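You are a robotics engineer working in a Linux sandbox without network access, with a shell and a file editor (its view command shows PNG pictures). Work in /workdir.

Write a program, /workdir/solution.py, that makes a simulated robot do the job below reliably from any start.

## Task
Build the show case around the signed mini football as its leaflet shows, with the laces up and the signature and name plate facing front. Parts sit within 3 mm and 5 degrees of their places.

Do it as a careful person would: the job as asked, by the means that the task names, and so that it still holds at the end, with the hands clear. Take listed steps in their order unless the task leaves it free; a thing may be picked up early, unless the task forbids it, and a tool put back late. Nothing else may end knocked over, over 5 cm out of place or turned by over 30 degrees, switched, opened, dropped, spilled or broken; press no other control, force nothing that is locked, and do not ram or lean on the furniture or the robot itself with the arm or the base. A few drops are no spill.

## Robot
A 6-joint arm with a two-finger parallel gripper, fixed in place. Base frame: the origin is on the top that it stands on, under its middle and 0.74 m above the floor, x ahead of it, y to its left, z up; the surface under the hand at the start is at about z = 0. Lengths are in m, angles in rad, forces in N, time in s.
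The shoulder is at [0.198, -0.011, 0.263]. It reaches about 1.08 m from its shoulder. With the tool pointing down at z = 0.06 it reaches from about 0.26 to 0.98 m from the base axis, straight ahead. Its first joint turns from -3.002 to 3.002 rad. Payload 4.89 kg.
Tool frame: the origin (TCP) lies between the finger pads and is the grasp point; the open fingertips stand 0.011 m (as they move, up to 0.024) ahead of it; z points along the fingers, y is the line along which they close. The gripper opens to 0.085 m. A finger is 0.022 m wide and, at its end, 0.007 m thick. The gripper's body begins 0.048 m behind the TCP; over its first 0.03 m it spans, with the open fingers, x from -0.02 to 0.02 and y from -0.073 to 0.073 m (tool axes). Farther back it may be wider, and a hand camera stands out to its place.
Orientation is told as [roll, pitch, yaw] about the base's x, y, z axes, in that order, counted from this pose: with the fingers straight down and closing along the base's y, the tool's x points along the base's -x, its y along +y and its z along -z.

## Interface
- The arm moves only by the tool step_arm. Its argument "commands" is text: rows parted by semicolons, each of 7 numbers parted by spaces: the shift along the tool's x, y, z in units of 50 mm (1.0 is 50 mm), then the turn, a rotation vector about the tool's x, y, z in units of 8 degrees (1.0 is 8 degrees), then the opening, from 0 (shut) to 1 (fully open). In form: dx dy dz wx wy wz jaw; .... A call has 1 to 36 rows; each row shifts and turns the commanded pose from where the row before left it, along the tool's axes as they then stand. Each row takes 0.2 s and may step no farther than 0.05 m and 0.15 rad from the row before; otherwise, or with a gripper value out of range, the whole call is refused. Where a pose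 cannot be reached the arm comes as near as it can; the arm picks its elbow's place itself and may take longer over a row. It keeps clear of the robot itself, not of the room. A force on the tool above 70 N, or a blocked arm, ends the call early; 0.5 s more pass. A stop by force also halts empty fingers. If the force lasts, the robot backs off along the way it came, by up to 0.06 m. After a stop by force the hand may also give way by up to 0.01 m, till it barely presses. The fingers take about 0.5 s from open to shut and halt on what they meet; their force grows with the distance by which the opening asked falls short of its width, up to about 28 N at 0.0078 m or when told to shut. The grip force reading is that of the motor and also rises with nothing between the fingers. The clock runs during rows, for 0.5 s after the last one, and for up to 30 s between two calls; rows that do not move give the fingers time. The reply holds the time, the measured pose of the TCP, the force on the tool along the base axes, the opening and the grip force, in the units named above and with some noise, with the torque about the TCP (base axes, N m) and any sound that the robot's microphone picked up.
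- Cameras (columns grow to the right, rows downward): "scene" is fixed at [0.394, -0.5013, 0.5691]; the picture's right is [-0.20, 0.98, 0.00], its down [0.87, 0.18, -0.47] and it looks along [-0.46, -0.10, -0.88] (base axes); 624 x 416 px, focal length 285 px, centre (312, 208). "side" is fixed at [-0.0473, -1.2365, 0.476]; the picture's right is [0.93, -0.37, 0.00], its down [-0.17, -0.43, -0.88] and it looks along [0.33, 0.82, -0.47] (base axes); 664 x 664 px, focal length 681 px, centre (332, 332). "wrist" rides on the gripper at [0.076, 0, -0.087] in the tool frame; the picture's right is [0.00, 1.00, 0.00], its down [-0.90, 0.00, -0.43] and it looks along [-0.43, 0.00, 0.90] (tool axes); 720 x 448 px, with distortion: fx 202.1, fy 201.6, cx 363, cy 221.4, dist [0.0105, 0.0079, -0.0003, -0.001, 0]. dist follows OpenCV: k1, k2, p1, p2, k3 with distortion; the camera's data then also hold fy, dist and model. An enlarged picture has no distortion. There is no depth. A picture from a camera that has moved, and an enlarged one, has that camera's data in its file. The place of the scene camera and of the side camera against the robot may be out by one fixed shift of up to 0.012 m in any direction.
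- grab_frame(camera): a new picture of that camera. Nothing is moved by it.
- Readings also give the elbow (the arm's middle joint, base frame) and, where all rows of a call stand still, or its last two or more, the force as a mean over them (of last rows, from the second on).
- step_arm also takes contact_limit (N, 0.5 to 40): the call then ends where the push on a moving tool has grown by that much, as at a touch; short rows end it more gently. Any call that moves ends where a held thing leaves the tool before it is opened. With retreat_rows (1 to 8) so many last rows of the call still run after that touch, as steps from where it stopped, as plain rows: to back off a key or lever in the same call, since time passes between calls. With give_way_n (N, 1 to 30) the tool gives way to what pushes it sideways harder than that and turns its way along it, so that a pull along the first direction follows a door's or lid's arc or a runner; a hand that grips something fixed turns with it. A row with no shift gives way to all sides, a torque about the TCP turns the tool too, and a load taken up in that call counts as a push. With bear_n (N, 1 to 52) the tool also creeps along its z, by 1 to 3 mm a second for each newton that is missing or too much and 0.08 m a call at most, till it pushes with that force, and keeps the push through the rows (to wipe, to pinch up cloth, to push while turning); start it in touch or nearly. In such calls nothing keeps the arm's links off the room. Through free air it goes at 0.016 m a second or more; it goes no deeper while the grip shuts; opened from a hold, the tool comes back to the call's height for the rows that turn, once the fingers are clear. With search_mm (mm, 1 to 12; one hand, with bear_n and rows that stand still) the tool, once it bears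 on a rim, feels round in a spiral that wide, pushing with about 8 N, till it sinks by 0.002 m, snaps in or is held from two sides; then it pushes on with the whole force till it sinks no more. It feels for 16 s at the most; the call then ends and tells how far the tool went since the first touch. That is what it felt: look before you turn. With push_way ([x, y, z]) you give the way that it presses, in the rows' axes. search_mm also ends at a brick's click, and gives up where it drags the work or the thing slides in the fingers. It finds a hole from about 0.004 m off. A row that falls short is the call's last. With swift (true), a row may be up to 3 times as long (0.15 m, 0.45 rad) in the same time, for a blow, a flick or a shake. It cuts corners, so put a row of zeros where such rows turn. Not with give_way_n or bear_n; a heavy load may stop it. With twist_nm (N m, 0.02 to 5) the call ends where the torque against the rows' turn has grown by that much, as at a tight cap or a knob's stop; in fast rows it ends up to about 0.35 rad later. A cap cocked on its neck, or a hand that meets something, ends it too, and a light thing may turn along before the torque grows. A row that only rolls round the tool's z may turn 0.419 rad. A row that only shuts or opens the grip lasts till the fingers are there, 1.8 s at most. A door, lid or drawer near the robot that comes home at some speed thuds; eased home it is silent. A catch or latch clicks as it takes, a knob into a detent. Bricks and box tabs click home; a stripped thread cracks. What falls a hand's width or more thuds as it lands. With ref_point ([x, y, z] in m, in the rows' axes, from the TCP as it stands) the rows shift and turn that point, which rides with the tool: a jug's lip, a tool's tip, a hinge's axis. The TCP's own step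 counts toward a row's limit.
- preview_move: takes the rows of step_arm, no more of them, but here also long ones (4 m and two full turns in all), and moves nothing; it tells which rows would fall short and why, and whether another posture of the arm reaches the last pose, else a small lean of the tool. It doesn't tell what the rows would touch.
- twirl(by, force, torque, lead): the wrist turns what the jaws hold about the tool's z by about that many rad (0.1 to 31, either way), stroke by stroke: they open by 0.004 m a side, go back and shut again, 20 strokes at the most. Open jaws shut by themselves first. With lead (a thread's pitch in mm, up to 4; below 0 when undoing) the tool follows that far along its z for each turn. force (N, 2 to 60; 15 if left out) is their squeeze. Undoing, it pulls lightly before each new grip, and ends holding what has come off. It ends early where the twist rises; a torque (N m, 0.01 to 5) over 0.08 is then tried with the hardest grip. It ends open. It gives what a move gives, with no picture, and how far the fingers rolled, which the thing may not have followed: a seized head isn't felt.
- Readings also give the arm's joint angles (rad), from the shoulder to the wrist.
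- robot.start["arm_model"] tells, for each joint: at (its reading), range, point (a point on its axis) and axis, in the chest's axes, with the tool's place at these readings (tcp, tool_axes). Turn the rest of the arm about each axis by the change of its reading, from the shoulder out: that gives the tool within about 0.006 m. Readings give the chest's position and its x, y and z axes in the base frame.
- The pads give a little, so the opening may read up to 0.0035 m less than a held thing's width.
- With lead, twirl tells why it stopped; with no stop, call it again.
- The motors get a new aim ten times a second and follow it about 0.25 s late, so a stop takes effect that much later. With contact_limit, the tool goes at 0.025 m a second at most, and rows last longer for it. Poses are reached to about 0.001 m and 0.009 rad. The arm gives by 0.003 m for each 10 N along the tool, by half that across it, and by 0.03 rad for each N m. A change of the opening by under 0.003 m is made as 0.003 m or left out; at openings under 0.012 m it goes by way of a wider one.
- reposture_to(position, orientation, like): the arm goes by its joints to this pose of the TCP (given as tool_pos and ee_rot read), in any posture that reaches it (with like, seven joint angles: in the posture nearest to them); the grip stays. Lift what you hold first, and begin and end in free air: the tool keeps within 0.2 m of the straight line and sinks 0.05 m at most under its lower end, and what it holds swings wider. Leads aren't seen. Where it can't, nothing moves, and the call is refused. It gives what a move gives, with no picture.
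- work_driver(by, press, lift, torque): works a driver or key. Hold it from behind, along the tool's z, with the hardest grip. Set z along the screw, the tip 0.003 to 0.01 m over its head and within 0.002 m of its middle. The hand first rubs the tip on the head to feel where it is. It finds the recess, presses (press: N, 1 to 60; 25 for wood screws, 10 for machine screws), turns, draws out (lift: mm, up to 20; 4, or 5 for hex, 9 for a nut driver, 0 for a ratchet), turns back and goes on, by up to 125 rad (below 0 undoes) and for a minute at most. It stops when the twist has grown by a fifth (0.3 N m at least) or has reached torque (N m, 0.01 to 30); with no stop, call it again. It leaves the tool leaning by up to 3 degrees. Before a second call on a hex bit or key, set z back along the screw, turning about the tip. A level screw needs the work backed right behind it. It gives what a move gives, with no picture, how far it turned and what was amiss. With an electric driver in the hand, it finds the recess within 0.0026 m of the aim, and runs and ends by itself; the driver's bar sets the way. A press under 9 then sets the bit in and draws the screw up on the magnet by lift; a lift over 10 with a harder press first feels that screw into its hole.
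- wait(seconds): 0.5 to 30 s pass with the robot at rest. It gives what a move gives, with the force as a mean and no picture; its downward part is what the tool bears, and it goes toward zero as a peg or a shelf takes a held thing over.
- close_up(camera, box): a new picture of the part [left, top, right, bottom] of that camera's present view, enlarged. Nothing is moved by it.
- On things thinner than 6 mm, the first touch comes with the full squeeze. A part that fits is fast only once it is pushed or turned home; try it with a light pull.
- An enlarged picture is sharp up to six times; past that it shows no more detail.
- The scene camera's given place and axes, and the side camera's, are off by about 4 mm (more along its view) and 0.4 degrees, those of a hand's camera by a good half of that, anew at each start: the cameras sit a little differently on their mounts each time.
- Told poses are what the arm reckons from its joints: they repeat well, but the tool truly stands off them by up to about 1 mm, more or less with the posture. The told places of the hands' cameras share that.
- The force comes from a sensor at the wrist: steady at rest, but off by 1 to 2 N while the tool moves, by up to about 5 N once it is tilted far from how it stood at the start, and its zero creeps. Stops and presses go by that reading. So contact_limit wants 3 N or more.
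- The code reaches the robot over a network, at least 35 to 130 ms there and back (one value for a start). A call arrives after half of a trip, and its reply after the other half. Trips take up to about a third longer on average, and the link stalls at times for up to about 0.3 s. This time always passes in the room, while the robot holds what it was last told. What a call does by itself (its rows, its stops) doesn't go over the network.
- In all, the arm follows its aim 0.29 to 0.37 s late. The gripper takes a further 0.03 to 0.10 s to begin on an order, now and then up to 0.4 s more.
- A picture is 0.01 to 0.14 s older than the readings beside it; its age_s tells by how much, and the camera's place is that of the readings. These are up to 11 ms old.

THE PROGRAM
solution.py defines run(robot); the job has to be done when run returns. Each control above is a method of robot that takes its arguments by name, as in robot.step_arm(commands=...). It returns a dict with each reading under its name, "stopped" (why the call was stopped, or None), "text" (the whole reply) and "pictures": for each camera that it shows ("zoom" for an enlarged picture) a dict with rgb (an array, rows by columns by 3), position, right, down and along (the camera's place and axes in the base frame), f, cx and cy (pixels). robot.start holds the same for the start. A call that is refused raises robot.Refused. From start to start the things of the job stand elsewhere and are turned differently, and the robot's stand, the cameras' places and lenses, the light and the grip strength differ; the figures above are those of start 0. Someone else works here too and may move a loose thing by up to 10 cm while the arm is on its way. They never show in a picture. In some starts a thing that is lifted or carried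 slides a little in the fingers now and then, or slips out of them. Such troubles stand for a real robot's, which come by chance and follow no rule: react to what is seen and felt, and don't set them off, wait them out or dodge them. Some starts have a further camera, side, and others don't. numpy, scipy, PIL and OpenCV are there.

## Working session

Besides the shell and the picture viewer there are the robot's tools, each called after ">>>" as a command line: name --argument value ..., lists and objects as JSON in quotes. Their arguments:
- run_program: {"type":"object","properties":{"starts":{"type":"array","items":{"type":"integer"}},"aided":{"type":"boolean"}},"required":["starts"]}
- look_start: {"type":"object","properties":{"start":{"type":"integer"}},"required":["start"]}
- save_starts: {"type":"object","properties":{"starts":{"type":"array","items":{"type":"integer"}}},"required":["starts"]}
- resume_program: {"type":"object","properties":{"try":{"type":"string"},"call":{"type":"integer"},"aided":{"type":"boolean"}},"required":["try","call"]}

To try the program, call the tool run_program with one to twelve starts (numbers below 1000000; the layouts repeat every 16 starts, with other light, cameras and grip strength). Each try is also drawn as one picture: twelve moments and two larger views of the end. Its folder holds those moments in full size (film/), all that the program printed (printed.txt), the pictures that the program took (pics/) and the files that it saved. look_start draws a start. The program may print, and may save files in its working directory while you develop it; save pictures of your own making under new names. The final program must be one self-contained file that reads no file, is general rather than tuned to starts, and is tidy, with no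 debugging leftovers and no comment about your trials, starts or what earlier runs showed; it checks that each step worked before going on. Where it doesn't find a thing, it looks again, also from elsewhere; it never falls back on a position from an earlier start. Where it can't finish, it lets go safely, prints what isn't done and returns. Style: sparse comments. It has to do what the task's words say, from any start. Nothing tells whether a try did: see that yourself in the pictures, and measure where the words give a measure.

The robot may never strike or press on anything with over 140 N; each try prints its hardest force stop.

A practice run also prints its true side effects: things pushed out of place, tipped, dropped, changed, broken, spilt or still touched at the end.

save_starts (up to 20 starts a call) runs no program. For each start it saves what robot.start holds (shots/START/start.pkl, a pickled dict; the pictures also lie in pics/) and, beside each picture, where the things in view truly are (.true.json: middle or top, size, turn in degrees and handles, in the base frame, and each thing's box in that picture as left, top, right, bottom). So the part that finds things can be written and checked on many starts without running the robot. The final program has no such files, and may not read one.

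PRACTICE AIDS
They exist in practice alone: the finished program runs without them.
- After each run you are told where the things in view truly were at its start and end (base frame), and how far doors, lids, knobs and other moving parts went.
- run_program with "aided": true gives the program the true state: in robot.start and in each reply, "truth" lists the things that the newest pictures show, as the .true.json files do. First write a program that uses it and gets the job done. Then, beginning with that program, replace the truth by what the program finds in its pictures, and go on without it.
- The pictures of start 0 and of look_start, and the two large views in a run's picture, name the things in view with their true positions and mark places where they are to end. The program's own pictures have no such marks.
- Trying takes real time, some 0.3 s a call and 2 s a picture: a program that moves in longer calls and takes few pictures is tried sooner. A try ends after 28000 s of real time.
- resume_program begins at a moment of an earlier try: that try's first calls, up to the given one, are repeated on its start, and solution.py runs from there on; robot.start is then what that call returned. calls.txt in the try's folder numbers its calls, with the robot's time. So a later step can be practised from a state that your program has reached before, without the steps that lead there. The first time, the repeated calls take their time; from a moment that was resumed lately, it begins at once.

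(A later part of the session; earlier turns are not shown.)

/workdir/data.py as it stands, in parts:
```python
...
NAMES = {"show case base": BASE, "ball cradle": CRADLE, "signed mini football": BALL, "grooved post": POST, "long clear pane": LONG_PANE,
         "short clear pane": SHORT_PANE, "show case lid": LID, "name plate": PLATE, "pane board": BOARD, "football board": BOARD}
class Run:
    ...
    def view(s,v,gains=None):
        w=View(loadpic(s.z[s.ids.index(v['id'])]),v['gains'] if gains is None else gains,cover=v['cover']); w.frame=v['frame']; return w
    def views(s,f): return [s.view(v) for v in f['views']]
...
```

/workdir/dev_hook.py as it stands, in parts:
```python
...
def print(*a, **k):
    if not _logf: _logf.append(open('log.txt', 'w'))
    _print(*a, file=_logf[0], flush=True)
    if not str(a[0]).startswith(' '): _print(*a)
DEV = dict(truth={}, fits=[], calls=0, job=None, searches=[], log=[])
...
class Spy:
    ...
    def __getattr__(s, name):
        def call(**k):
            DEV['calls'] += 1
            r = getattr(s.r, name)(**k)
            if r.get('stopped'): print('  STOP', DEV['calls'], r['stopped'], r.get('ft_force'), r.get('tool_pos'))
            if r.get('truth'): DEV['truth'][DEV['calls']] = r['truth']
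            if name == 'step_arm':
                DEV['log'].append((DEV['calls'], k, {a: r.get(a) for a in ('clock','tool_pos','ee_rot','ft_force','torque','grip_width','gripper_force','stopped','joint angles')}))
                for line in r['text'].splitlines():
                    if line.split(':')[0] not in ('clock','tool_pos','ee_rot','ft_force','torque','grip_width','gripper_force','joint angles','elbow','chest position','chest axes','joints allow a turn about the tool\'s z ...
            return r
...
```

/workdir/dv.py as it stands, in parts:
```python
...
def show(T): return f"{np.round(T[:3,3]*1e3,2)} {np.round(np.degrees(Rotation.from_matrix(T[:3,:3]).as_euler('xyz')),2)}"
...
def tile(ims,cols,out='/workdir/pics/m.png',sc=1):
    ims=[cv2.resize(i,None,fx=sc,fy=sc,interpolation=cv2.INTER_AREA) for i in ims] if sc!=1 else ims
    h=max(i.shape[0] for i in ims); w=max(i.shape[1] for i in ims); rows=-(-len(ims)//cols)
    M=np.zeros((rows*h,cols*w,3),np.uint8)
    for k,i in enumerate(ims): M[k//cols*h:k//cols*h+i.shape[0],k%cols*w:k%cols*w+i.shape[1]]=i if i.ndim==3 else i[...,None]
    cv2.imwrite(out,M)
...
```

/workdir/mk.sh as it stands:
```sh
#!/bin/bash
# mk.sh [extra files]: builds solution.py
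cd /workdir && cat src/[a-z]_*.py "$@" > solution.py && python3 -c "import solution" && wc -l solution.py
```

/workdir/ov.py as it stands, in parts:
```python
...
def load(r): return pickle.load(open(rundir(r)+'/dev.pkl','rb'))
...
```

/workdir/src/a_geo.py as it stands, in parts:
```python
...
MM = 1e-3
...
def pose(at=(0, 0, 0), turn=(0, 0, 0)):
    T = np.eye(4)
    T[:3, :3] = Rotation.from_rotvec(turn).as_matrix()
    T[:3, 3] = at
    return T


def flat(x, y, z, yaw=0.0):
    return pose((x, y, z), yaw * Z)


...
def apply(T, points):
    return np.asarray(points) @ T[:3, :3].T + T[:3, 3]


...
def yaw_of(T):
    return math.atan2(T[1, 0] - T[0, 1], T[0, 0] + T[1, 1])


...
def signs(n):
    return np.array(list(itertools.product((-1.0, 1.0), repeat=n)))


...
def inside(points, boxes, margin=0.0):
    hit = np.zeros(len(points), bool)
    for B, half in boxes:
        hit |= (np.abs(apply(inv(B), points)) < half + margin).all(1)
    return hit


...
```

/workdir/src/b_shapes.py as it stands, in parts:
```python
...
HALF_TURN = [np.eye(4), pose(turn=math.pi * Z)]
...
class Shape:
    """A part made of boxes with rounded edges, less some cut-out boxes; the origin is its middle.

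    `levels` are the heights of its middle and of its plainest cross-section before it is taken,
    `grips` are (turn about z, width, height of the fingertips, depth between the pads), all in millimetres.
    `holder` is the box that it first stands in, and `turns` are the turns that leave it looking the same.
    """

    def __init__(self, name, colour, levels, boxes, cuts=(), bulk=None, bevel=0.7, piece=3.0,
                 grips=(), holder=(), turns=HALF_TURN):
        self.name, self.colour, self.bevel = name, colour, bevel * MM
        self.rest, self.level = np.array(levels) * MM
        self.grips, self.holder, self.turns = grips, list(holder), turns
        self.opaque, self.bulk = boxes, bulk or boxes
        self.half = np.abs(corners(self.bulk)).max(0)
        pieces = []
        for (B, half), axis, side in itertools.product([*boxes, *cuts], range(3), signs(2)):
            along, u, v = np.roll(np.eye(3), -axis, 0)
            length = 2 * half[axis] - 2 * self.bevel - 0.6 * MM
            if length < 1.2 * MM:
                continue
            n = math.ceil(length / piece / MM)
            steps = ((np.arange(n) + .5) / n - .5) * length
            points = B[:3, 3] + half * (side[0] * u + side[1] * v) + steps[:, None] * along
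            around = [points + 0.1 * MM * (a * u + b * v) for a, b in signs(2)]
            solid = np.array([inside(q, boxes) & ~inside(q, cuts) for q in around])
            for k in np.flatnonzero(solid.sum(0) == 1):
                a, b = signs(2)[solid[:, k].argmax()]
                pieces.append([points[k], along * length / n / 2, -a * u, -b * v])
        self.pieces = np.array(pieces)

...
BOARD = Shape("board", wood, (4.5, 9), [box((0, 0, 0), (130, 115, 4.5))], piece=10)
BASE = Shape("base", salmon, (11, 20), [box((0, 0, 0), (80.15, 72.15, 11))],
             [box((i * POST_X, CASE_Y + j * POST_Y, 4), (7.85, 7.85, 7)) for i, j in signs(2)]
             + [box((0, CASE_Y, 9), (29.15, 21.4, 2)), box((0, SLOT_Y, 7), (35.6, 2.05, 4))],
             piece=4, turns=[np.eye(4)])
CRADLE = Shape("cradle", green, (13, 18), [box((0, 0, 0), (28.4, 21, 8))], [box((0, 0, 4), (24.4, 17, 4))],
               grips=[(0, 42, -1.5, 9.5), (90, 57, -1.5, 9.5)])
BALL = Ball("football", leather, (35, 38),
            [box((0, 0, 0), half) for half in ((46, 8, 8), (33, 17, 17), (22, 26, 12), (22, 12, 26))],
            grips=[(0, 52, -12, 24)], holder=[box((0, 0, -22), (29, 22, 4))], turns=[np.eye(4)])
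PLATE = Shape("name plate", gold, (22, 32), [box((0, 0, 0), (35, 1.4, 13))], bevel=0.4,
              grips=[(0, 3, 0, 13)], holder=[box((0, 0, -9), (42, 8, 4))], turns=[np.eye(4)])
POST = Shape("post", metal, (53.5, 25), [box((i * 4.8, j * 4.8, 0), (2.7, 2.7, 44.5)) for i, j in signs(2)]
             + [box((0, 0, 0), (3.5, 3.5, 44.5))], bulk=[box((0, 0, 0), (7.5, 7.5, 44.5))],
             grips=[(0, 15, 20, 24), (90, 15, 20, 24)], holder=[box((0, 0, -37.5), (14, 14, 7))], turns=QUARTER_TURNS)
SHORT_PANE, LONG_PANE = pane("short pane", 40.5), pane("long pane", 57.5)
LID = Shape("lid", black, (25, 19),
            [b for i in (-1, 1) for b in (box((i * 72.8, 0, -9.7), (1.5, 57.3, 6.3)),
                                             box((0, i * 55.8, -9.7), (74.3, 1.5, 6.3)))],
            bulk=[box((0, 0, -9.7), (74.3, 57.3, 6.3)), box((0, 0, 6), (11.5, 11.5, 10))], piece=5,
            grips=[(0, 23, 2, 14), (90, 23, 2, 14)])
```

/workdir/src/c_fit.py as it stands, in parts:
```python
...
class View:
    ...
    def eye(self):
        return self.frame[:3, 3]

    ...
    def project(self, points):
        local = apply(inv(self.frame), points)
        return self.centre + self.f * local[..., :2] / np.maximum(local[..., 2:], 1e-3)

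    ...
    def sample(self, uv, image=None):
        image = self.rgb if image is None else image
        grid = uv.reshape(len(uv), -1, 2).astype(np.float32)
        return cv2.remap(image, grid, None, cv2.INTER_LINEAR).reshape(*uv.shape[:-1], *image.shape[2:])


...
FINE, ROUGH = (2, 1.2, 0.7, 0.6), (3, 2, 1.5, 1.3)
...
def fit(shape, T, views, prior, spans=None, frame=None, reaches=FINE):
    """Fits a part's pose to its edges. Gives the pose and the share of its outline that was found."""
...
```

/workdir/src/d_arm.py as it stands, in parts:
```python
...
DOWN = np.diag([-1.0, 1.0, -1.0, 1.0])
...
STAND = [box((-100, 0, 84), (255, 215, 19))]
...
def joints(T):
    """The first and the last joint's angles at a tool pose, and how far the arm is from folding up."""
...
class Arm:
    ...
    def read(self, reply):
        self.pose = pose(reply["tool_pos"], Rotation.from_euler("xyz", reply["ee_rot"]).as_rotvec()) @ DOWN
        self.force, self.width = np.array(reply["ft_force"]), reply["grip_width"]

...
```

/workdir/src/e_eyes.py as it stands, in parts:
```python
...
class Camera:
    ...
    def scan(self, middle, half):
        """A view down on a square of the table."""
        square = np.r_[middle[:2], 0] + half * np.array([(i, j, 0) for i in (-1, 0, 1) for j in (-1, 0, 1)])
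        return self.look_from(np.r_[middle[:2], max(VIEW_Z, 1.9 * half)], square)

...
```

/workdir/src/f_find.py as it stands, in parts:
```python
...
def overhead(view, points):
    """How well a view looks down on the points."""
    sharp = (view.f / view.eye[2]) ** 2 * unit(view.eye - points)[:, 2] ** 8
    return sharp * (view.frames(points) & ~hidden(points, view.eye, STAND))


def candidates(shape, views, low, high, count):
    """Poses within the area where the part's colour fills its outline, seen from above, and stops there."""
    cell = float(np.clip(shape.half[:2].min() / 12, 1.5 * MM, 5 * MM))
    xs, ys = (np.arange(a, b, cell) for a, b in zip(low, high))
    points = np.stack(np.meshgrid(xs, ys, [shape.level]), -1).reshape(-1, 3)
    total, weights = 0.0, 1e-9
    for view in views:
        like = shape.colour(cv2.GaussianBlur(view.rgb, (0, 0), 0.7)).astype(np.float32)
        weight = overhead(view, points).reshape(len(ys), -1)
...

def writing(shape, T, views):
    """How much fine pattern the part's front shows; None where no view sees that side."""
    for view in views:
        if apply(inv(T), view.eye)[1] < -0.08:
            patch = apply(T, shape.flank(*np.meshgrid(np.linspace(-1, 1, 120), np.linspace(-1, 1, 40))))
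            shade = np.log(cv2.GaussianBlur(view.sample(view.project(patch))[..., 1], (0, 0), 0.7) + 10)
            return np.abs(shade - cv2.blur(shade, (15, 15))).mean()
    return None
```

```bash
cd /workdir; cat > t_s.py <<'E'
from dv import *
for k in range(16):
    s=pickle.load(open(f'shots/{k}/start.pkl','rb'))
    a=Arm.__new__(Arm); a.read(s)
    print(k,s['tool_pos'],s['ee_rot'],s['joint angles'],np.array(joints(a.pose)))
E
python3 t_s.py; cat runs/013_start17/calls.txt | head; cat runs/013_start17/log.txt | head -5
```

```text
0 [0.1467, -0.5911, 0.2729] [0.0, 0.0, 0.0] [-1.651, 0.291, 0.0, 1.684, 1.976, 1.571, -1.651] [-1.65 -1.65  0.39]
1 [0.0103, -0.4557, 0.2501] [-0.002, -0.002, -0.003] [-1.977, -0.005, 0.0, 2.098, 2.094, 1.569, -1.972] [-1.98 -1.97  0.25]
2 [0.2213, -0.4622, 0.2797] [-0.002, -0.002, 0.0] [-1.513, 0.037, 0.0, 1.972, 2.011, 1.571, -1.513] [-1.51 -1.51  0.29]
3 [-0.1606, -0.759, 0.2663] [0.0, 0.0, 0.002] [-2.025, 0.757, 0.0, 0.974, 1.733, 1.571, -2.025] [-2.02 -2.03  0.57]
4 [0.334, -0.3203, 0.2506] [-0.002, 0.0, 0.002] [-1.185, -0.098, 0.0, 2.185, 2.087, 1.573, -1.189] [-1.18 -1.19  0.22]
5 [0.3773, -0.3143, 0.2752] [0.0, 0.0, 0.0] [-1.086, -0.065, 0.0, 2.082, 2.019, 1.571, -1.086] [-1.08 -1.08  0.25]
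6 [0.0188, -0.5169, 0.3192] [0.0, 0.002, 0.002] [-1.911, 0.07, 0.0, 1.827, 1.897, 1.573, -1.913] [-1.91 -1.91  0.32]
7 [0.3983, -0.2909, 0.2672] [0.0, 0.0, 0.002] [-1.016, -0.056, 0.0, 2.098, 2.042, 1.571, -1.018] [-1.01 -1.02  0.25]
8 [0.3798, -0.2484, 0.2614] [0.0, 0.0, 0.002] [-0.998, -0.157, 0.0, 2.203, 2.046, 1.571, -1.0] [-1.  -1.   0.2]
9 [0.2468, -0.3568, 0.2492] [-0.002, 0.0, 0.002] [-1.428, -0.147, 0.0, 2.231, 2.084, 1.571, -1.429] [-1.43 -1.43  0.2 ]
10 [0.3667, -0.3893, 0.2884] [-0.003, 0.004, 0.005] [-1.176, 0.042, 0.0, 1.943, 1.986, 1.574, -1.182] [-1.17 -1.18  0.3 ]
11 [0.0952, -0.4349, 0.2772] [-0.002, 0.0, 0.0] [-1.803, -0.093, 0.0, 2.105, 2.012, 1.571, -1.803] [-1.8  -1.8   0.24]
12 [0.324, -0.5543, 0.3052] [0.0, 0.0, 0.0] [-1.346, 0.302, 0.0, 1.583, 1.885, 1.571, -1.346] [-1.35 -1.35  0.41]
13 [-0.2579, -0.7318, 0.4324] [0.0, 0.0, 0.0] [-2.15, 0.836, 0.0, 0.405, 1.243, 1.571, -2.15] [-2.15 -2.15  0.6 ]
14 [0.1971, -0.4973, 0.3189] [-0.002, 0.0, 0.0] [-1.566, 0.063, 0.0, 1.836, 1.901, 1.571, -1.566] [-1.56 -1.56  0.32]
15 [0.5533, -0.2418, 0.2787] [0.0, 0.0, 0.002] [-0.702, 0.178, 0.0, 1.815, 1.993, 1.571, -0.703] [-0.7  -0.7   0.35]
1 0.2 s preview_move
2 3.7 s step_arm
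3 3.9 s close_up
4 4.1 s preview_move
5 7.5 s step_arm
6 7.6 s close_up
7 7.8 s preview_move
8 10.6 s step_arm
9 10.7 s close_up
10 10.9 s preview_movecat: runs/013_start17/log.txt: No such file or directory
```

```bash
cd /workdir; cat > t_s.py <<'E'
from dv import *
s=pickle.load(open(f'shots/1/start.pkl','rb'))
class R:
    start=s
    class Refused(Exception): pass
    def preview_move(self,commands): print(commands); return dict(text='no')
a=Arm(R()); c=Camera(R(),a)
_r=route
def route(A,B):
    w=_r(A,B); print([show(T@DOWN) for T in w]); return w
try: c.scan(np.array([.22,-.75]),.25)
except Trouble as e: print(e)
E
python3 t_s.py | head -12
```

```text
-0.00551 -0.00551 -2.75694 -0.00000 0.00000 -0.00000 1.00000; -5.26139 -6.94858 0.02442 -0.00795 0.01920 5.62500 1.00000
-0.00551 -0.00551 -2.75694 -0.00000 0.00000 -0.00000 1.00000; -5.28685 -4.82360 0.02022 -0.01920 0.00795 -5.62500 1.00000
-0.00551 -0.00551 -2.75694 -0.00000 0.00000 -0.00000 1.00000; -5.45611 -5.60549 0.02212 -0.01920 0.00795 -5.62500 1.00000
-0.00551 -0.00551 -2.75694 -0.00000 0.00000 -0.00000 1.00000; -1.04547 -2.30771 0.00671 0.00485 0.01390 5.62498 1.00000; -2.37106 -0.89254 0.00435 0.00110 0.01015 5.62499 1.00000; -2.30772 1.04548 0.00084 -0.00265 0.00640 5.62500 1.00000
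-0.00551 -0.00551 -2.75694 -0.00000 0.00000 -0.00000 1.00000; -2.73210 -4.16803 0.01380 -0.01394 -0.00013 -4.68749 1.00000; 0.36982 -4.96994 0.00460 -0.00925 0.00456 -4.68750 1.00000
-0.00551 -0.00551 -2.75694 -0.00000 0.00000 -0.00000 1.00000; -5.62537 -6.38737 0.02403 -0.01920 0.00795 -5.62500 1.00000
-0.00551 -0.00551 -2.75694 -0.00000 0.00000 -0.00000 1.00000; -2.65851 -3.07243 0.01146 -0.01262 0.00137 -3.74999 1.00000; -0.76613 -3.99007 0.00476 -0.00887 0.00512 -3.75000 1.00000
-0.00551 -0.00551 -2.75694 -0.00000 0.00000 -0.00000 1.00000; -2.47822 -2.99520 0.01095 -0.01394 -0.00013 -4.68749 1.00000; -0.14274 -3.88491 0.00403 -0.00925 0.00456 -4.68750 1.00000
-0.00551 -0.00551 -2.75694 -0.00000 0.00000 -0.00000 1.00000; -0.63237 -0.95963 0.00318 0.00741 0.01284 5.62498 1.00000; -1.12572 -0.23140 0.00217 0.00516 0.01059 5.62499 1.00000; -0.95963 0.63238 0.00039 0.00291 0.00834 5.62499 1.00000; -0.23140 1.12572 -0.00072 0.00066 0.00609 5.62500 1.00000; 0.63238 0.95963 -0.00064 -0.00159 0.00384 5.62500 1.00000
-0.00551 -0.00551 -2.75694 -0.00000 0.00000 -0.00000 1.00000; -0.73875 -1.19232 0.00386 0.00746 0.01202 5.31248 1.00000; -1.35019 -0.37997 0.00288 0.00569 0.01025 5.31249 1.00000; -1.25217 0.63203 0.00083 0.00392 0.00847 5.31249 1.00000; -0.49621 1.31194 -0.00082 0.00215 0.00670 5.31250 1.00000; 0.52049 1.30249 -0.00122 0.00038 0.00493 5.31250 1.00000; 1.26370 0.60866 -0.00062 -0.00139 0.00316 5.31250 1.00000
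-0.00551 -0.00551 -2.75694 -0.00000 0.00000 -0.00000 1.00000; -5.65836 -6.27965 0.02388 -0.01237 0.01612 1.87500 1.00000
-0.00551 -0.00551 -2.75694 -0.00000 0.00000 -0.00000 1.00000; -5.50391 -6.64024 0.02429 -0.01025 0.01775 3.75000 1.00000
```

```bash
cd /workdir; python3 - <<'E'
s=open('dev_hook.py').read()
s=s.replace("""            if r.get('truth'):""","""            if name == 'preview_move' and 'every row is in reach' not in r['text']: print('  PREVIEW', DEV['calls'], r['text'][:300].replace('\\n', ' | '))
            if r.get('truth'):""")
s=s.replace("""            r = getattr(s.r, name)(**k)
""","""            try: r = getattr(s.r, name)(**k)
            except s.Refused as e: print('  REFUSED', DEV['calls'], name, str(e)[:200]); raise
""")
open('dev_hook.py','w').write(s)
E
./mk.sh dev_hook.py
```

```text
1214 solution.py
```

>>> run_program --starts '[1]' --aided true

```text
start 1: the program ran to its end; ended at 3 s after 21 calls; force stops 0; side effects: none; picture: runs/016_start1/film.png
truly, at the start (base frame, m): show case base middle [0.206, -0.451, 0.011], turned 101.0 degrees; ball cradle middle [0.19, -0.304, 0.017], turned -127.0 degrees; signed mini football middle [0.364, -0.262, 0.035], turned -83.0 degrees; grooved post middle [0.225, -0.735, 0.054], turned -90.0 degrees; grooved post middle [0.225, -0.797, 0.054], turned -90.0 degrees; grooved post middle [0.325, -0.735, 0.054], turned -90.0 degrees; grooved post middle [0.325, -0.797, 0.054], turned -90.0 degrees; long clear pane middle [0.363, -0.633, 0.046], turned -90.0 degrees; short clear pane middle [0.189, -0.633, 0.046], turned -90.0 degrees; short clear pane middle [0.305, -0.633, 0.046], turned -90.0 degrees; long clear pane middle [0.247, -0.633, 0.046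], turned -90.0 degrees; show case lid middle [0.226, -0.151, 0.025], turned -83.0 degrees; name plate middle [0.346, -0.128, 0.022], turned -83.0 degrees; pane board middle [0.275, -0.695, 0.012], turned -90.0 degrees
truly, at the end (base frame, m): show case base middle [0.206, -0.451, 0.011], turned 101.0 degrees; ball cradle middle [0.19, -0.304, 0.017], turned -127.0 degrees; signed mini football middle [0.364, -0.262, 0.035], turned -83.0 degrees; grooved post middle [0.225, -0.735, 0.054], turned -90.0 degrees; grooved post middle [0.225, -0.797, 0.054], turned -90.0 degrees; grooved post middle [0.325, -0.735, 0.054], turned -90.0 degrees; grooved post middle [0.325, -0.797, 0.054], turned -90.0 degrees; long clear pane middle [0.363, -0.633, 0.046], turned -90.0 degrees; short clear pane middle [0.189, -0.633, 0.046], turned -90.0 degrees; short clear pane middle [0.305, -0.633, 0.046], turned -90.0 degrees; long clear pane middle [0.247, -0.633, 0.046], turned -90.0 degrees; show case lid middle [0.226, -0.151, 0.025], turned -83.0 degrees; name plate middle [0.346, -0.128, 0.022], turned -83.0 degrees; pane board middle [0.275, -0.695, 0.012], turned -90.0 degrees
stopped: no place to look from; not built in: cradle, football, name plate, post, post, post, post, short pane, short pane, long pane, long pane, lid
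```

```bash
cd /workdir; cat runs/016_start1/log.txt | cut -c1-420
```

```text
  PREVIEW 1 would fall short: row 1 (row 1: the arm would meet the robot's body; short by 0.059 m and 0.0 rad; another posture of the arm reaches the last pose)
  PREVIEW 2 would fall short: row 1 (row 1: the arm would meet the robot's body; short by 0.059 m and 0.0 rad; another posture of the arm reaches the last pose)
  PREVIEW 3 would fall short: row 1 (row 1: the arm would meet the robot's body; short by 0.059 m and 0.0 rad; another posture of the arm reaches the last pose)
  PREVIEW 4 would fall short: row 1 (row 1: the arm would meet the robot's body; short by 0.059 m and 0.0 rad; another posture of the arm reaches the last pose)
  PREVIEW 5 would fall short: row 1, 3 (row 1: the arm would meet the robot's body; short by 0.059 m and 0.0 rad; no clear posture reaches the last pose from here; it does with the tool turned by [-0.454, -0.262, 0.0] rad about the base axes)
  PREVIEW 6 would fall short: row 1 (row 1: the arm would meet the robot's body; short by 0.059 m and 0.0 rad; another posture of the arm reaches the last pose)
  PREVIEW 7 would fall short: row 1 (row 1: the arm would meet the robot's body; short by 0.059 m and 0.0 rad; another posture of the arm reaches the last pose)
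  PREVIEW 8 would fall short: row 1 (row 1: the arm would meet the robot's body; short by 0.059 m and 0.0 rad; another posture of the arm reaches the last pose)
  PREVIEW 9 would fall short: row 1 (row 1: the arm would meet the robot's body; short by 0.059 m and 0.0 rad; another posture of the arm reaches the last pose)
  PREVIEW 10 would fall short: row 1 (row 1: the arm would meet the robot's body; short by 0.059 m and 0.0 rad; another posture of the arm reaches the last pose)
  PREVIEW 11 would fall short: row 1 (row 1: the arm would meet the robot's body; short by 0.059 m and 0.0 rad; another posture of the arm reaches the last pose)
  PREVIEW 12 would fall short: row 1 (row 1: the arm would meet the robot's body; short by 0.059 m and 0.0 rad; another posture of the arm reaches the last pose)
  PREVIEW 13 would fall short: row 1 (row 1: the arm would meet the robot's body; short by 0.059 m and 0.0 rad; another posture of the arm reaches the last pose)
  PREVIEW 14 would fall short: row 1, 2 (row 1: the arm would meet the robot's body; short by 0.059 m and 0.0 rad; no clear posture reaches the last pose from here; it does with the tool turned by [-0.367, -0.367, 0.0] rad about the base axes)
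  PREVIEW 15 would fall short: row 1 (row 1: the arm would meet the robot's body; short by 0.059 m and 0.0 rad; another posture of the arm reaches the last pose)
  PREVIEW 16 would fall short: row 1 (row 1: the arm would meet the robot's body; short by 0.059 m and 0.0 rad; another posture of the arm reaches the last pose)
  PREVIEW 17 would fall short: row 1 (row 1: the arm would meet the robot's body; short by 0.059 m and 0.0 rad; another posture of the arm reaches the last pose)
  PREVIEW 18 would fall short: row 1 (row 1: the arm would meet the robot's body; short by 0.059 m and 0.0 rad; another posture of the arm reaches the last pose)
  PREVIEW 19 would fall short: row 1 (row 1: the arm would meet the robot's body; short by 0.059 m and 0.0 rad; another posture of the arm reaches the last pose)
  PREVIEW 20 would fall short: row 1, 7 (row 1: the arm would meet the robot's body; short by 0.059 m and 0.0 rad; no clear posture reaches the last pose from here; it does with the tool turned by [-0.454, -0.262, 0.0] rad about the base axes)
stopped: no place to look from; not built in: cradle, football, name plate, post, post, post, post, short pane, short pane, long pane, long pane, lid
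 mount [0. 0. 0.] [0. 0. 0.] gains [1. 1. 1.] calls 21
```

```bash
cd /workdir; cat > t_a.py <<'E'
from data import *
ims=[]
for name in ('015_start0','015_start6'):
    r=Run(name)
    S=[s for s in r.D['searches'] if s['shape']=='post'][0]
    print([v['id'] for v in S['views']], [(round(q,2),np.round(T[:2,3]*1e3)) for q,T in S['found']])
    V=[r.view(v) for v in S['views']]
    for v in V:
        print(v.eye,v.f)
    for v in V[3:]+V[:1]:
        ims.append(np.clip(v.rgb,0,255).astype(np.uint8)[...,::-1])
tile(ims,3,sc=0.9)
E
python3 t_a.py
```

```text
[3, 6, 9, 31, 34] [(0.59, array([ 325., -785.])), (0.55, array([ 325., -848.])), (0.28, array([ 240., -850.])), (0.28, array([ 242., -786.])), (0.21, array([ 378., -213.])), (0.17, array([ 378., -194.])), (0.17, array([ 378., -181.])), (0.12, array([ 162., -578.])), (0.11, array([382.,  64.])), (0.11, array([346.,  34.])), (0.06, array([  394., -1028.])), (0.0, array([  14., -879.]))]
[ 0.22 -0.75  0.47] 348.0
[ 0.22 -0.45  0.47] 348.0
[ 0.22 -0.15  0.47] 365.5
[ 0.28 -0.75  0.39] 498.9
[ 0.29 -0.26  0.39] 503.8
[3, 6, 9, 31, 34] [(0.58, array([ 324., -746.])), (0.57, array([ 324., -684.])), (0.5, array([ 224., -747.])), (0.32, array([ 234., -685.])), (0.16, array([ 357., -117.])), (0.15, array([ 183., -459.])), (0.12, array([356., -69.])), (0.12, array([407., 109.])), (0.1, array([334., 132.])), (0.09, array([ 400., -917.])), (0.09, array([327., 114.])), (0.05, array([ 390., -916.]))]
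[ 0.22 -0.75  0.47] 348.0
[ 0.22 -0.45  0.47] 348.0
[ 0.22 -0.15  0.47] 366.4
[ 0.27 -0.65  0.39] 502.2
[ 0.27 -0.16  0.39] 500.5
```

View /workdir/pics/m.png

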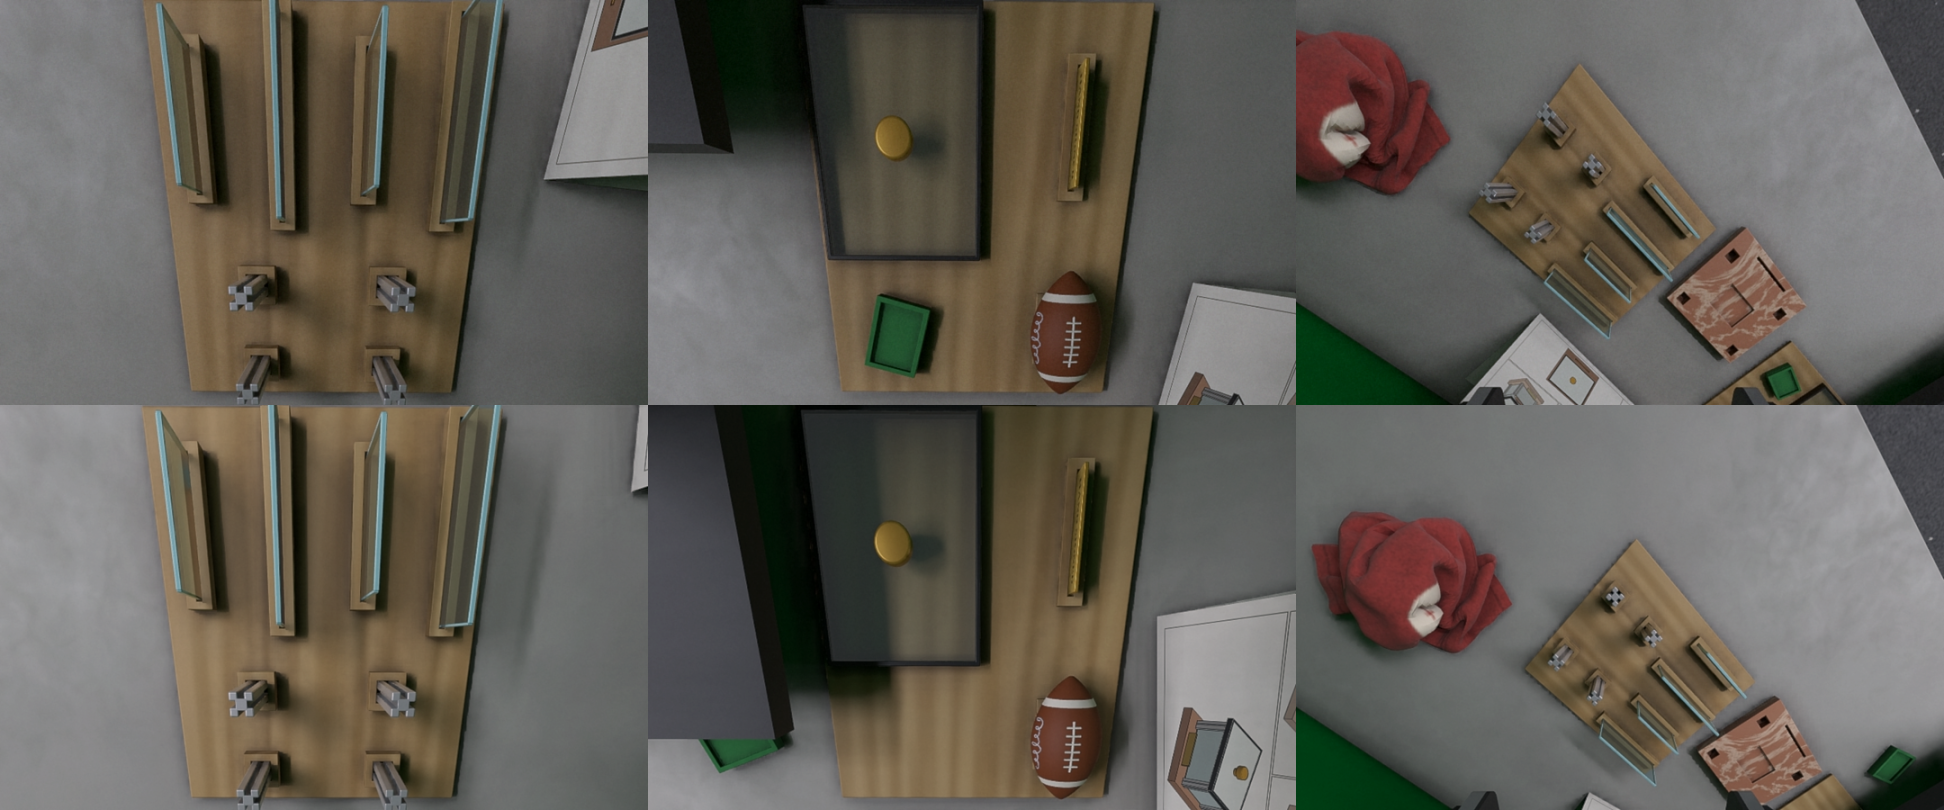

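```bash
cd /workdir; python3 - <<'E'
import re
s=open('src/b_shapes.py').read()
s=s.replace("""    `levels` are the heights of its middle and of its plainest cross-section before it is taken,""","""    `levels` are the heights of its middle and of its plainest cross-sections before it is taken,""")
s=s.replace("self.rest, self.level = np.array(levels) * MM","self.rest, *self.levels = np.array(levels) * MM")
s=s.replace('metal, (53.5, 25),','metal, (53.5, 28, 50, 74, 96),')
open('src/b_shapes.py','w').write(s)

s=open('src/f_find.py').read()
a=s.index('def candidates'); b=s.index('def writing')
s=s[:a]+'''def plan_view(shape, views, xs, ys):
    """How well the colour at each place of a grid suits the part, over its levels and all views."""
    total, weights = 0.0, 1e-9
    for view in views:
        like = shape.colour(cv2.GaussianBlur(view.rgb, (0, 0), 0.7)).astype(np.float32)
        for level in shape.levels:
            points = np.stack(np.meshgrid(xs, ys, [level]), -1).reshape(-1, 3)
            weight = overhead(view, points).reshape(len(ys), -1)
            total = total + weight * view.sample(view.project(points).reshape(len(ys), -1, 2), like)
            weights = weights + weight
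    return (total / weights).astype(np.float32)


def candidates(shape, views, low, high, count):
    """Poses within the area where the part's colour fills its outline, seen from above, and stops there."""
    cell = float(np.clip(shape.half[:2].min() / 12, 1.5 * MM, 5 * MM))
    xs, ys = (np.arange(a, b, cell) for a, b in zip(low, high))
    plan = plan_view(shape, views, xs, ys)
    band, size = max(3 * cell, 5 * MM), np.linalg.norm(shape.half[:2])
    steps = np.arange(-math.ceil((size + 3 * band) / cell), math.ceil((size + 3 * band) / cell) + 1) * cell
    patch = np.stack(np.meshgrid(steps, steps, [0.0]), -1).reshape(-1, 3)
    columns = [(B, half + Z) for B, half in shape.opaque]

    def contrast(within, without):
        return cv2.filter2D(plan, -1, (within / within.sum() - without / without.sum()).reshape(len(steps), -1))

    period = math.tau / max(2, len(shape.turns))
    best, yaws = np.zeros_like(plan), np.zeros_like(plan)
    for yaw in np.linspace(0, period, math.ceil(period * size / cell / 1.5), endpoint=False):
        local = apply(pose(turn=-yaw * Z), patch)
        score = contrast(inside(local, columns), inside(local, columns, band + cell) & ~inside(local, columns, cell))
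        if shape.half[0] > 10 * shape.half[1]:
            strip = np.abs(local[:, 1]) < shape.half[1]
            for beyond in (local[:, 0] - shape.half[0], -local[:, 0] - shape.half[0]):
                end = contrast(*(strip & (np.abs(beyond + side * 1.5 * band) < 1.3 * band) for side in (1, -1)))
                score = np.minimum(score, 0.3 * score + end)
        yaws[score > best] = yaw
        best = np.maximum(best, score)

    found = []
    for _ in range(count):
        _, score, _, (i, j) = cv2.minMaxLoc(best)
        T = flat(xs[i], ys[j], shape.rest, yaws[j, i])
        if score > 0.15:
            found.append((score, T))
        taken = apply(T, np.c_[signs(2), np.zeros(4)] * np.maximum(shape.half, 15 * MM))[[0, 1, 3, 2], :2]
        cv2.fillConvexPoly(best, np.rint((taken - low) / cell).astype(np.int32), 0)
    return found


def search(shape, views, low, high, count):
    """The likeliest poses of a part, checked against its edges, the best first."""
    found = []
    for score, T in candidates(shape, views, low, high, count):
        view = max(views, key=lambda v: overhead(v, apply(T, signs(3) * shape.half)).sum())
        for S in HALF_TURN if shape is BASE else [np.eye(4)]:
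            P, share = fit(shape, T @ S, [view], [.006, .006, .001, .005, .005, .3],
                           [.005, .005, 0, 0, 0, min(.7, .005 / shape.half[0])], reaches=ROUGH)
            found.append((share * score, flat(*P[:2, 3], shape.rest, yaw_of(P))))
    return sorted(found, key=lambda item: -item[0])


'''+s[b:]
open('src/f_find.py','w').write(s)
E
cat > t_find.py <<'E'
from data import *
import time
from multiprocessing import Pool
def things(r):
    if 'things' in r.D: return r.D['things']
    out=[]
    for c in sorted(r.D['truth'])[:8]:
        for t in r.D['truth'][c]:
            if t['name'] in NAMES and not any(u['name']==t['name'] and math.dist(u['centre'],t['centre'])<.01 for u in out): out.append(t)
    return out
def job(d):
    r=Run(d)
    if 'scan' in r.D:
        V=r.scan()
        for v in V: v.frame=v.told@r.D['mount']; v.cover=v.cover+STAND
    else:
        S=[s for s in r.D['searches'] if s['shape']=='post']
        if not S: return []
        V=[r.view(v) for v in S[0]['views']]
    out=[]
    for sh,n in ((BASE,1),(BOARD,2),(CRADLE,1),(BALL,1),(PLATE,1),(LID,1),(POST,4),(LONG_PANE,2),(SHORT_PANE,2)):
        if len(sys.argv)>2 and sh.name not in sys.argv: continue
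        t0=time.time(); F=search(sh,V,np.array((-.1,-1.05)),np.array((.55,.1)),n+4)
        tr=[t for t in things(r) if NAMES[t['name']] is sh]
        per=360 if sh is BASE else 90 if sh is POST else 180
        good=[];bad=[];got=set()
        for q,T in F:
            e=[(math.dist(t['centre'][:2],T[:2,3])*1e3,abs((math.degrees(yaw_of(T))-t['yaw']+per/2)%per-per/2),k) for k,t in enumerate(tr)]
            e=min(e)
            if e[0]<8 and e[1]<15 and e[2] not in got: got.add(e[2]); good.append((q,e[0],e[1]))
            else: bad.append((q,np.round(T[:2,3]*1e3)))
        out.append((sh.name,r.name,len(good)==n,min([g[0] for g in good] or [0]),max([g[1] for g in good] or [0]),max([g[2] for g in good] or [0]),bad[0] if bad else (0,0),time.time()-t0))
    return out
if __name__=='__main__':
    cv2.setNumThreads(1)
    res=[x for o in Pool(2).map(job,sorted(glob.glob('/workdir/runs/'+sys.argv[1]))) for x in o]
    for name in dict.fromkeys(x[0] for x in res):
        X_=[x for x in res if x[0]==name]
        print(name,'missed',[x[1][-2:] for x in X_ if not x[2]],'t %.1f'%np.mean([x[7] for x in X_]))
        print('   good',' '.join('%.2f'%x[3] for x in X_)); print('   bad ',' '.join('%.2f'%x[6][0] for x in X_), max(X_,key=lambda x:x[6][0])[6][1])
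        print('   mm  ',' '.join('%4.1f'%x[4] for x in X_)); print('   deg ',' '.join('%4.1f'%x[5] for x in X_))
E
export OMP_NUM_THREADS=1; time python3 t_find.py '01[345]_*' post "long pane" "short pane" "name plate"
```

```text
name plate missed [] t 2.6
   good 0.43 0.46 0.30 0.48 0.31 0.28 0.30 0.28 0.51 0.39 0.48 0.43 0.40 0.27 0.27 0.28 0.64 0.71
   bad  0.28 0.28 0.27 0.29 0.23 0.24 0.31 0.34 0.39 0.28 0.27 0.26 0.39 0.42 0.31 0.32 0.26 0.27 [ 198. -686.]
   mm    3.3  0.8  1.5  2.9  1.2  1.8  1.8  3.1  2.1  1.6  1.9  2.7  1.8  1.5  1.8  2.5  1.3  2.1
   deg   0.2  0.4  0.2  0.1  0.2  0.1  0.6  0.4  0.0  0.8  0.4  0.1  0.2  0.2  0.2  0.3  0.1  0.1
post missed ['20', '22', '25', '16', '18', '19', '21', '23', '24', '27', '29', '30', 't0'] t 1.5
   good 0.37 0.43 0.42 0.38 0.36 0.37 0.40 0.34 0.45 0.35 0.45 0.40 0.37 0.38 0.41 0.37 0.33 0.39
   bad  0.27 0.28 0.38 0.27 0.24 0.26 0.35 0.26 0.29 0.25 0.29 0.27 0.26 0.20 0.19 0.26 0.30 0.22 [ 324. -681.]
   mm    1.1  0.9  1.2  0.5  1.6  0.6  0.9  1.8  1.9  0.5  1.1  0.9  1.5  0.7  1.9  1.1  1.1  1.2
   deg   2.2  2.0  0.8  2.8  2.2  1.4  1.6  2.8  0.9  2.3  2.6  3.0  2.4  0.9  2.2  1.8  0.7  0.8
long pane missed [] t 3.3
   good 0.48 0.50 0.44 0.48 0.41 0.48 0.43 0.43 0.43 0.44 0.47 0.45 0.46 0.46 0.41 0.41 0.39 0.46
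   bad  0.13 0.14 0.10 0.22 0.18 0.23 0.13 0.12 0.11 0.15 0.13 0.24 0.12 0.16 0.21 0.11 0.14 0.09 [ 190. -672.]
   mm    1.8  1.5  1.3  1.7  1.7  1.1  0.8  0.9  2.6  0.9  2.8  2.0  1.5  2.4  2.3  1.0  0.4  1.3
   deg   0.4  0.2  0.2  0.5  0.1  0.2  0.2  0.2  0.3  0.2  0.2  0.1  0.4  0.2  0.2  0.4  0.1  0.2
short pane missed [] t 3.6
   good 0.45 0.44 0.42 0.48 0.44 0.42 0.44 0.41 0.46 0.46 0.47 0.44 0.46 0.43 0.42 0.38 0.31 0.34
   bad  0.29 0.31 0.28 0.34 0.28 0.28 0.29 0.30 0.30 0.26 0.31 0.32 0.30 0.30 0.27 0.25 0.28 0.52 [ 244. -572.]
   mm    1.8  1.2  1.8  2.2  1.4  1.1  1.9  0.6  2.8  0.9  1.2  0.9  1.1  1.2  1.9  1.0  1.7  1.1
   deg   0.1  0.1  0.1  0.4  0.1  0.1  0.2  0.3  0.1  0.1  0.2  0.1  0.3  0.2  0.1  0.3  0.1  0.2
real	1m42.865s
user	3m15.395s
sys	0m4.567s
```

```bash
cd /workdir; cat > t_a.py <<'E'
from t_find import *
ims=[]
for name in ('013_start20','014_start18','015_start0'):
    r=Run(name)
    if 'scan' in r.D:
        V=r.scan()
        for v in V: v.frame=v.told@r.D['mount']; v.cover=v.cover+STAND
    else: V=[r.view(v) for v in [s for s in r.D['searches'] if s['shape']=='post'][0]['views']]
    tr=np.array([t['centre'] for t in things(r) if NAMES[t['name']] is POST]); print(tr[:,:2]*1e3)
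    c=tr.mean(0)
    xs=np.arange(c[0]-.15,c[0]+.15,1.5*MM); ys=np.arange(c[1]-.1,c[1]+.22,1.5*MM)
    for sh in (POST,SHORT_PANE):
        p=plan_view(sh,V,xs,ys); ims.append(cv2.resize((p*255).astype(np.uint8),None,fx=2,fy=2))
    print([(round(q,2),show(T)) for q,T in candidates(POST,V,np.array([xs[0],ys[0]]),np.array([xs[-1],ys[-1]]),6)])
    print([(round(q,2),show(T)) for q,T in search(POST,V,np.array([xs[0],ys[0]]),np.array([xs[-1],ys[-1]]),6)])
tile(ims[0::2]+ims[1::2],3)
E
python3 t_a.py
```

```text
[[ 225. -785.]
 [ 225. -847.]
 [ 325. -785.]
 [ 325. -847.]]
[(0.63, '[ 224.  -785.5   53.5] [ 0.    0.   11.25]'), (0.59, '[ 323.  -784.    53.5] [ 0.    0.   78.75]'), (0.51, '[ 248.  -734.5   53.5] [0. 0. 0.]'), (0.41, '[ 194.  -718.    53.5] [ 0.    0.   78.75]'), (0.41, '[ 195.5 -667.    53.5] [0. 0. 0.]'), (0.4, '[ 224.  -845.5   53.5] [ 0.    0.   11.25]')]
[(0.55, '[ 224.39 -784.72   53.5 ] [ 0.    0.   -0.93]'), (0.43, '[ 324.71 -784.13   53.5 ] [ 0.    0.   88.01]'), (0.35, '[ 224.34 -846.83   53.5 ] [ 0.    0.   -0.34]'), (0.28, '[ 193.98 -670.47   53.5 ] [0.   0.   0.15]'), (0.24, '[ 194.15 -722.28   53.5 ] [ 0.    0.   89.17]'), (0.21, '[ 247.78 -730.99   53.5 ] [ 0.    0.   27.24]')]
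[[ 225. -785.]
 [ 225. -847.]
 [ 325. -785.]
 [ 325. -847.]]
[(0.66, '[ 224.  -785.5   53.5] [0. 0. 0.]'), (0.59, '[ 324.5 -785.5   53.5] [ 0.    0.   78.75]'), (0.47, '[ 248.  -736.    53.5] [0. 0. 0.]'), (0.44, '[ 224.  -844.    53.5] [ 0.    0.   11.25]'), (0.41, '[ 321.5 -844.    53.5] [ 0.  0. 45.]'), (0.41, '[ 194.  -718.    53.5] [ 0.    0.   78.75]')]
[(0.56, '[ 224.4  -784.86   53.5 ] [ 0.    0.   -1.06]'), (0.44, '[ 324.66 -784.74   53.5 ] [ 0.    0.   88.61]'), (0.36, '[ 224.41 -847.1    53.5 ] [0.   0.   0.22]'), (0.28, '[ 322.57 -848.22   53.5 ] [ 0.    0.   43.82]'), (0.16, '[ 194.34 -716.73   53.5 ] [ 0.    0.   89.25]'), (0.16, '[ 248.42 -732.22   53.5 ] [ 0.    0.   21.23]')]
[[ 225. -785.]
 [ 225. -847.]
 [ 325. -785.]
 [ 325. -847.]]
[(0.59, '[ 323.  -785.5   53.5] [0. 0. 0.]'), (0.57, '[ 222.5 -785.5   53.5] [0. 0. 0.]'), (0.44, '[ 243.5 -782.5   53.5] [0. 0. 0.]'), (0.42, '[ 224.  -845.5   53.5] [0. 0. 0.]'), (0.39, '[ 321.5 -842.5   53.5] [ 0.   0.  22.5]'), (0.37, '[ 308.  -721.    53.5] [ 0.   0.  67.5]')]
[(0.54, '[ 324.65 -785.31   53.5 ] [0.   0.   0.04]'), (0.43, '[ 224.15 -785.57   53.5 ] [0.   0.   0.69]'), (0.35, '[ 324.75 -847.7    53.5 ] [0.   0.   0.82]'), (0.33, '[ 224.23 -847.77   53.5 ] [0.   0.   0.28]'), (0.17, '[ 238.37 -782.26   53.5 ] [0.   0.   4.36]'), (0.13, '[ 304.66 -719.16   53.5 ] [ 0.    0.   79.81]')]
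```

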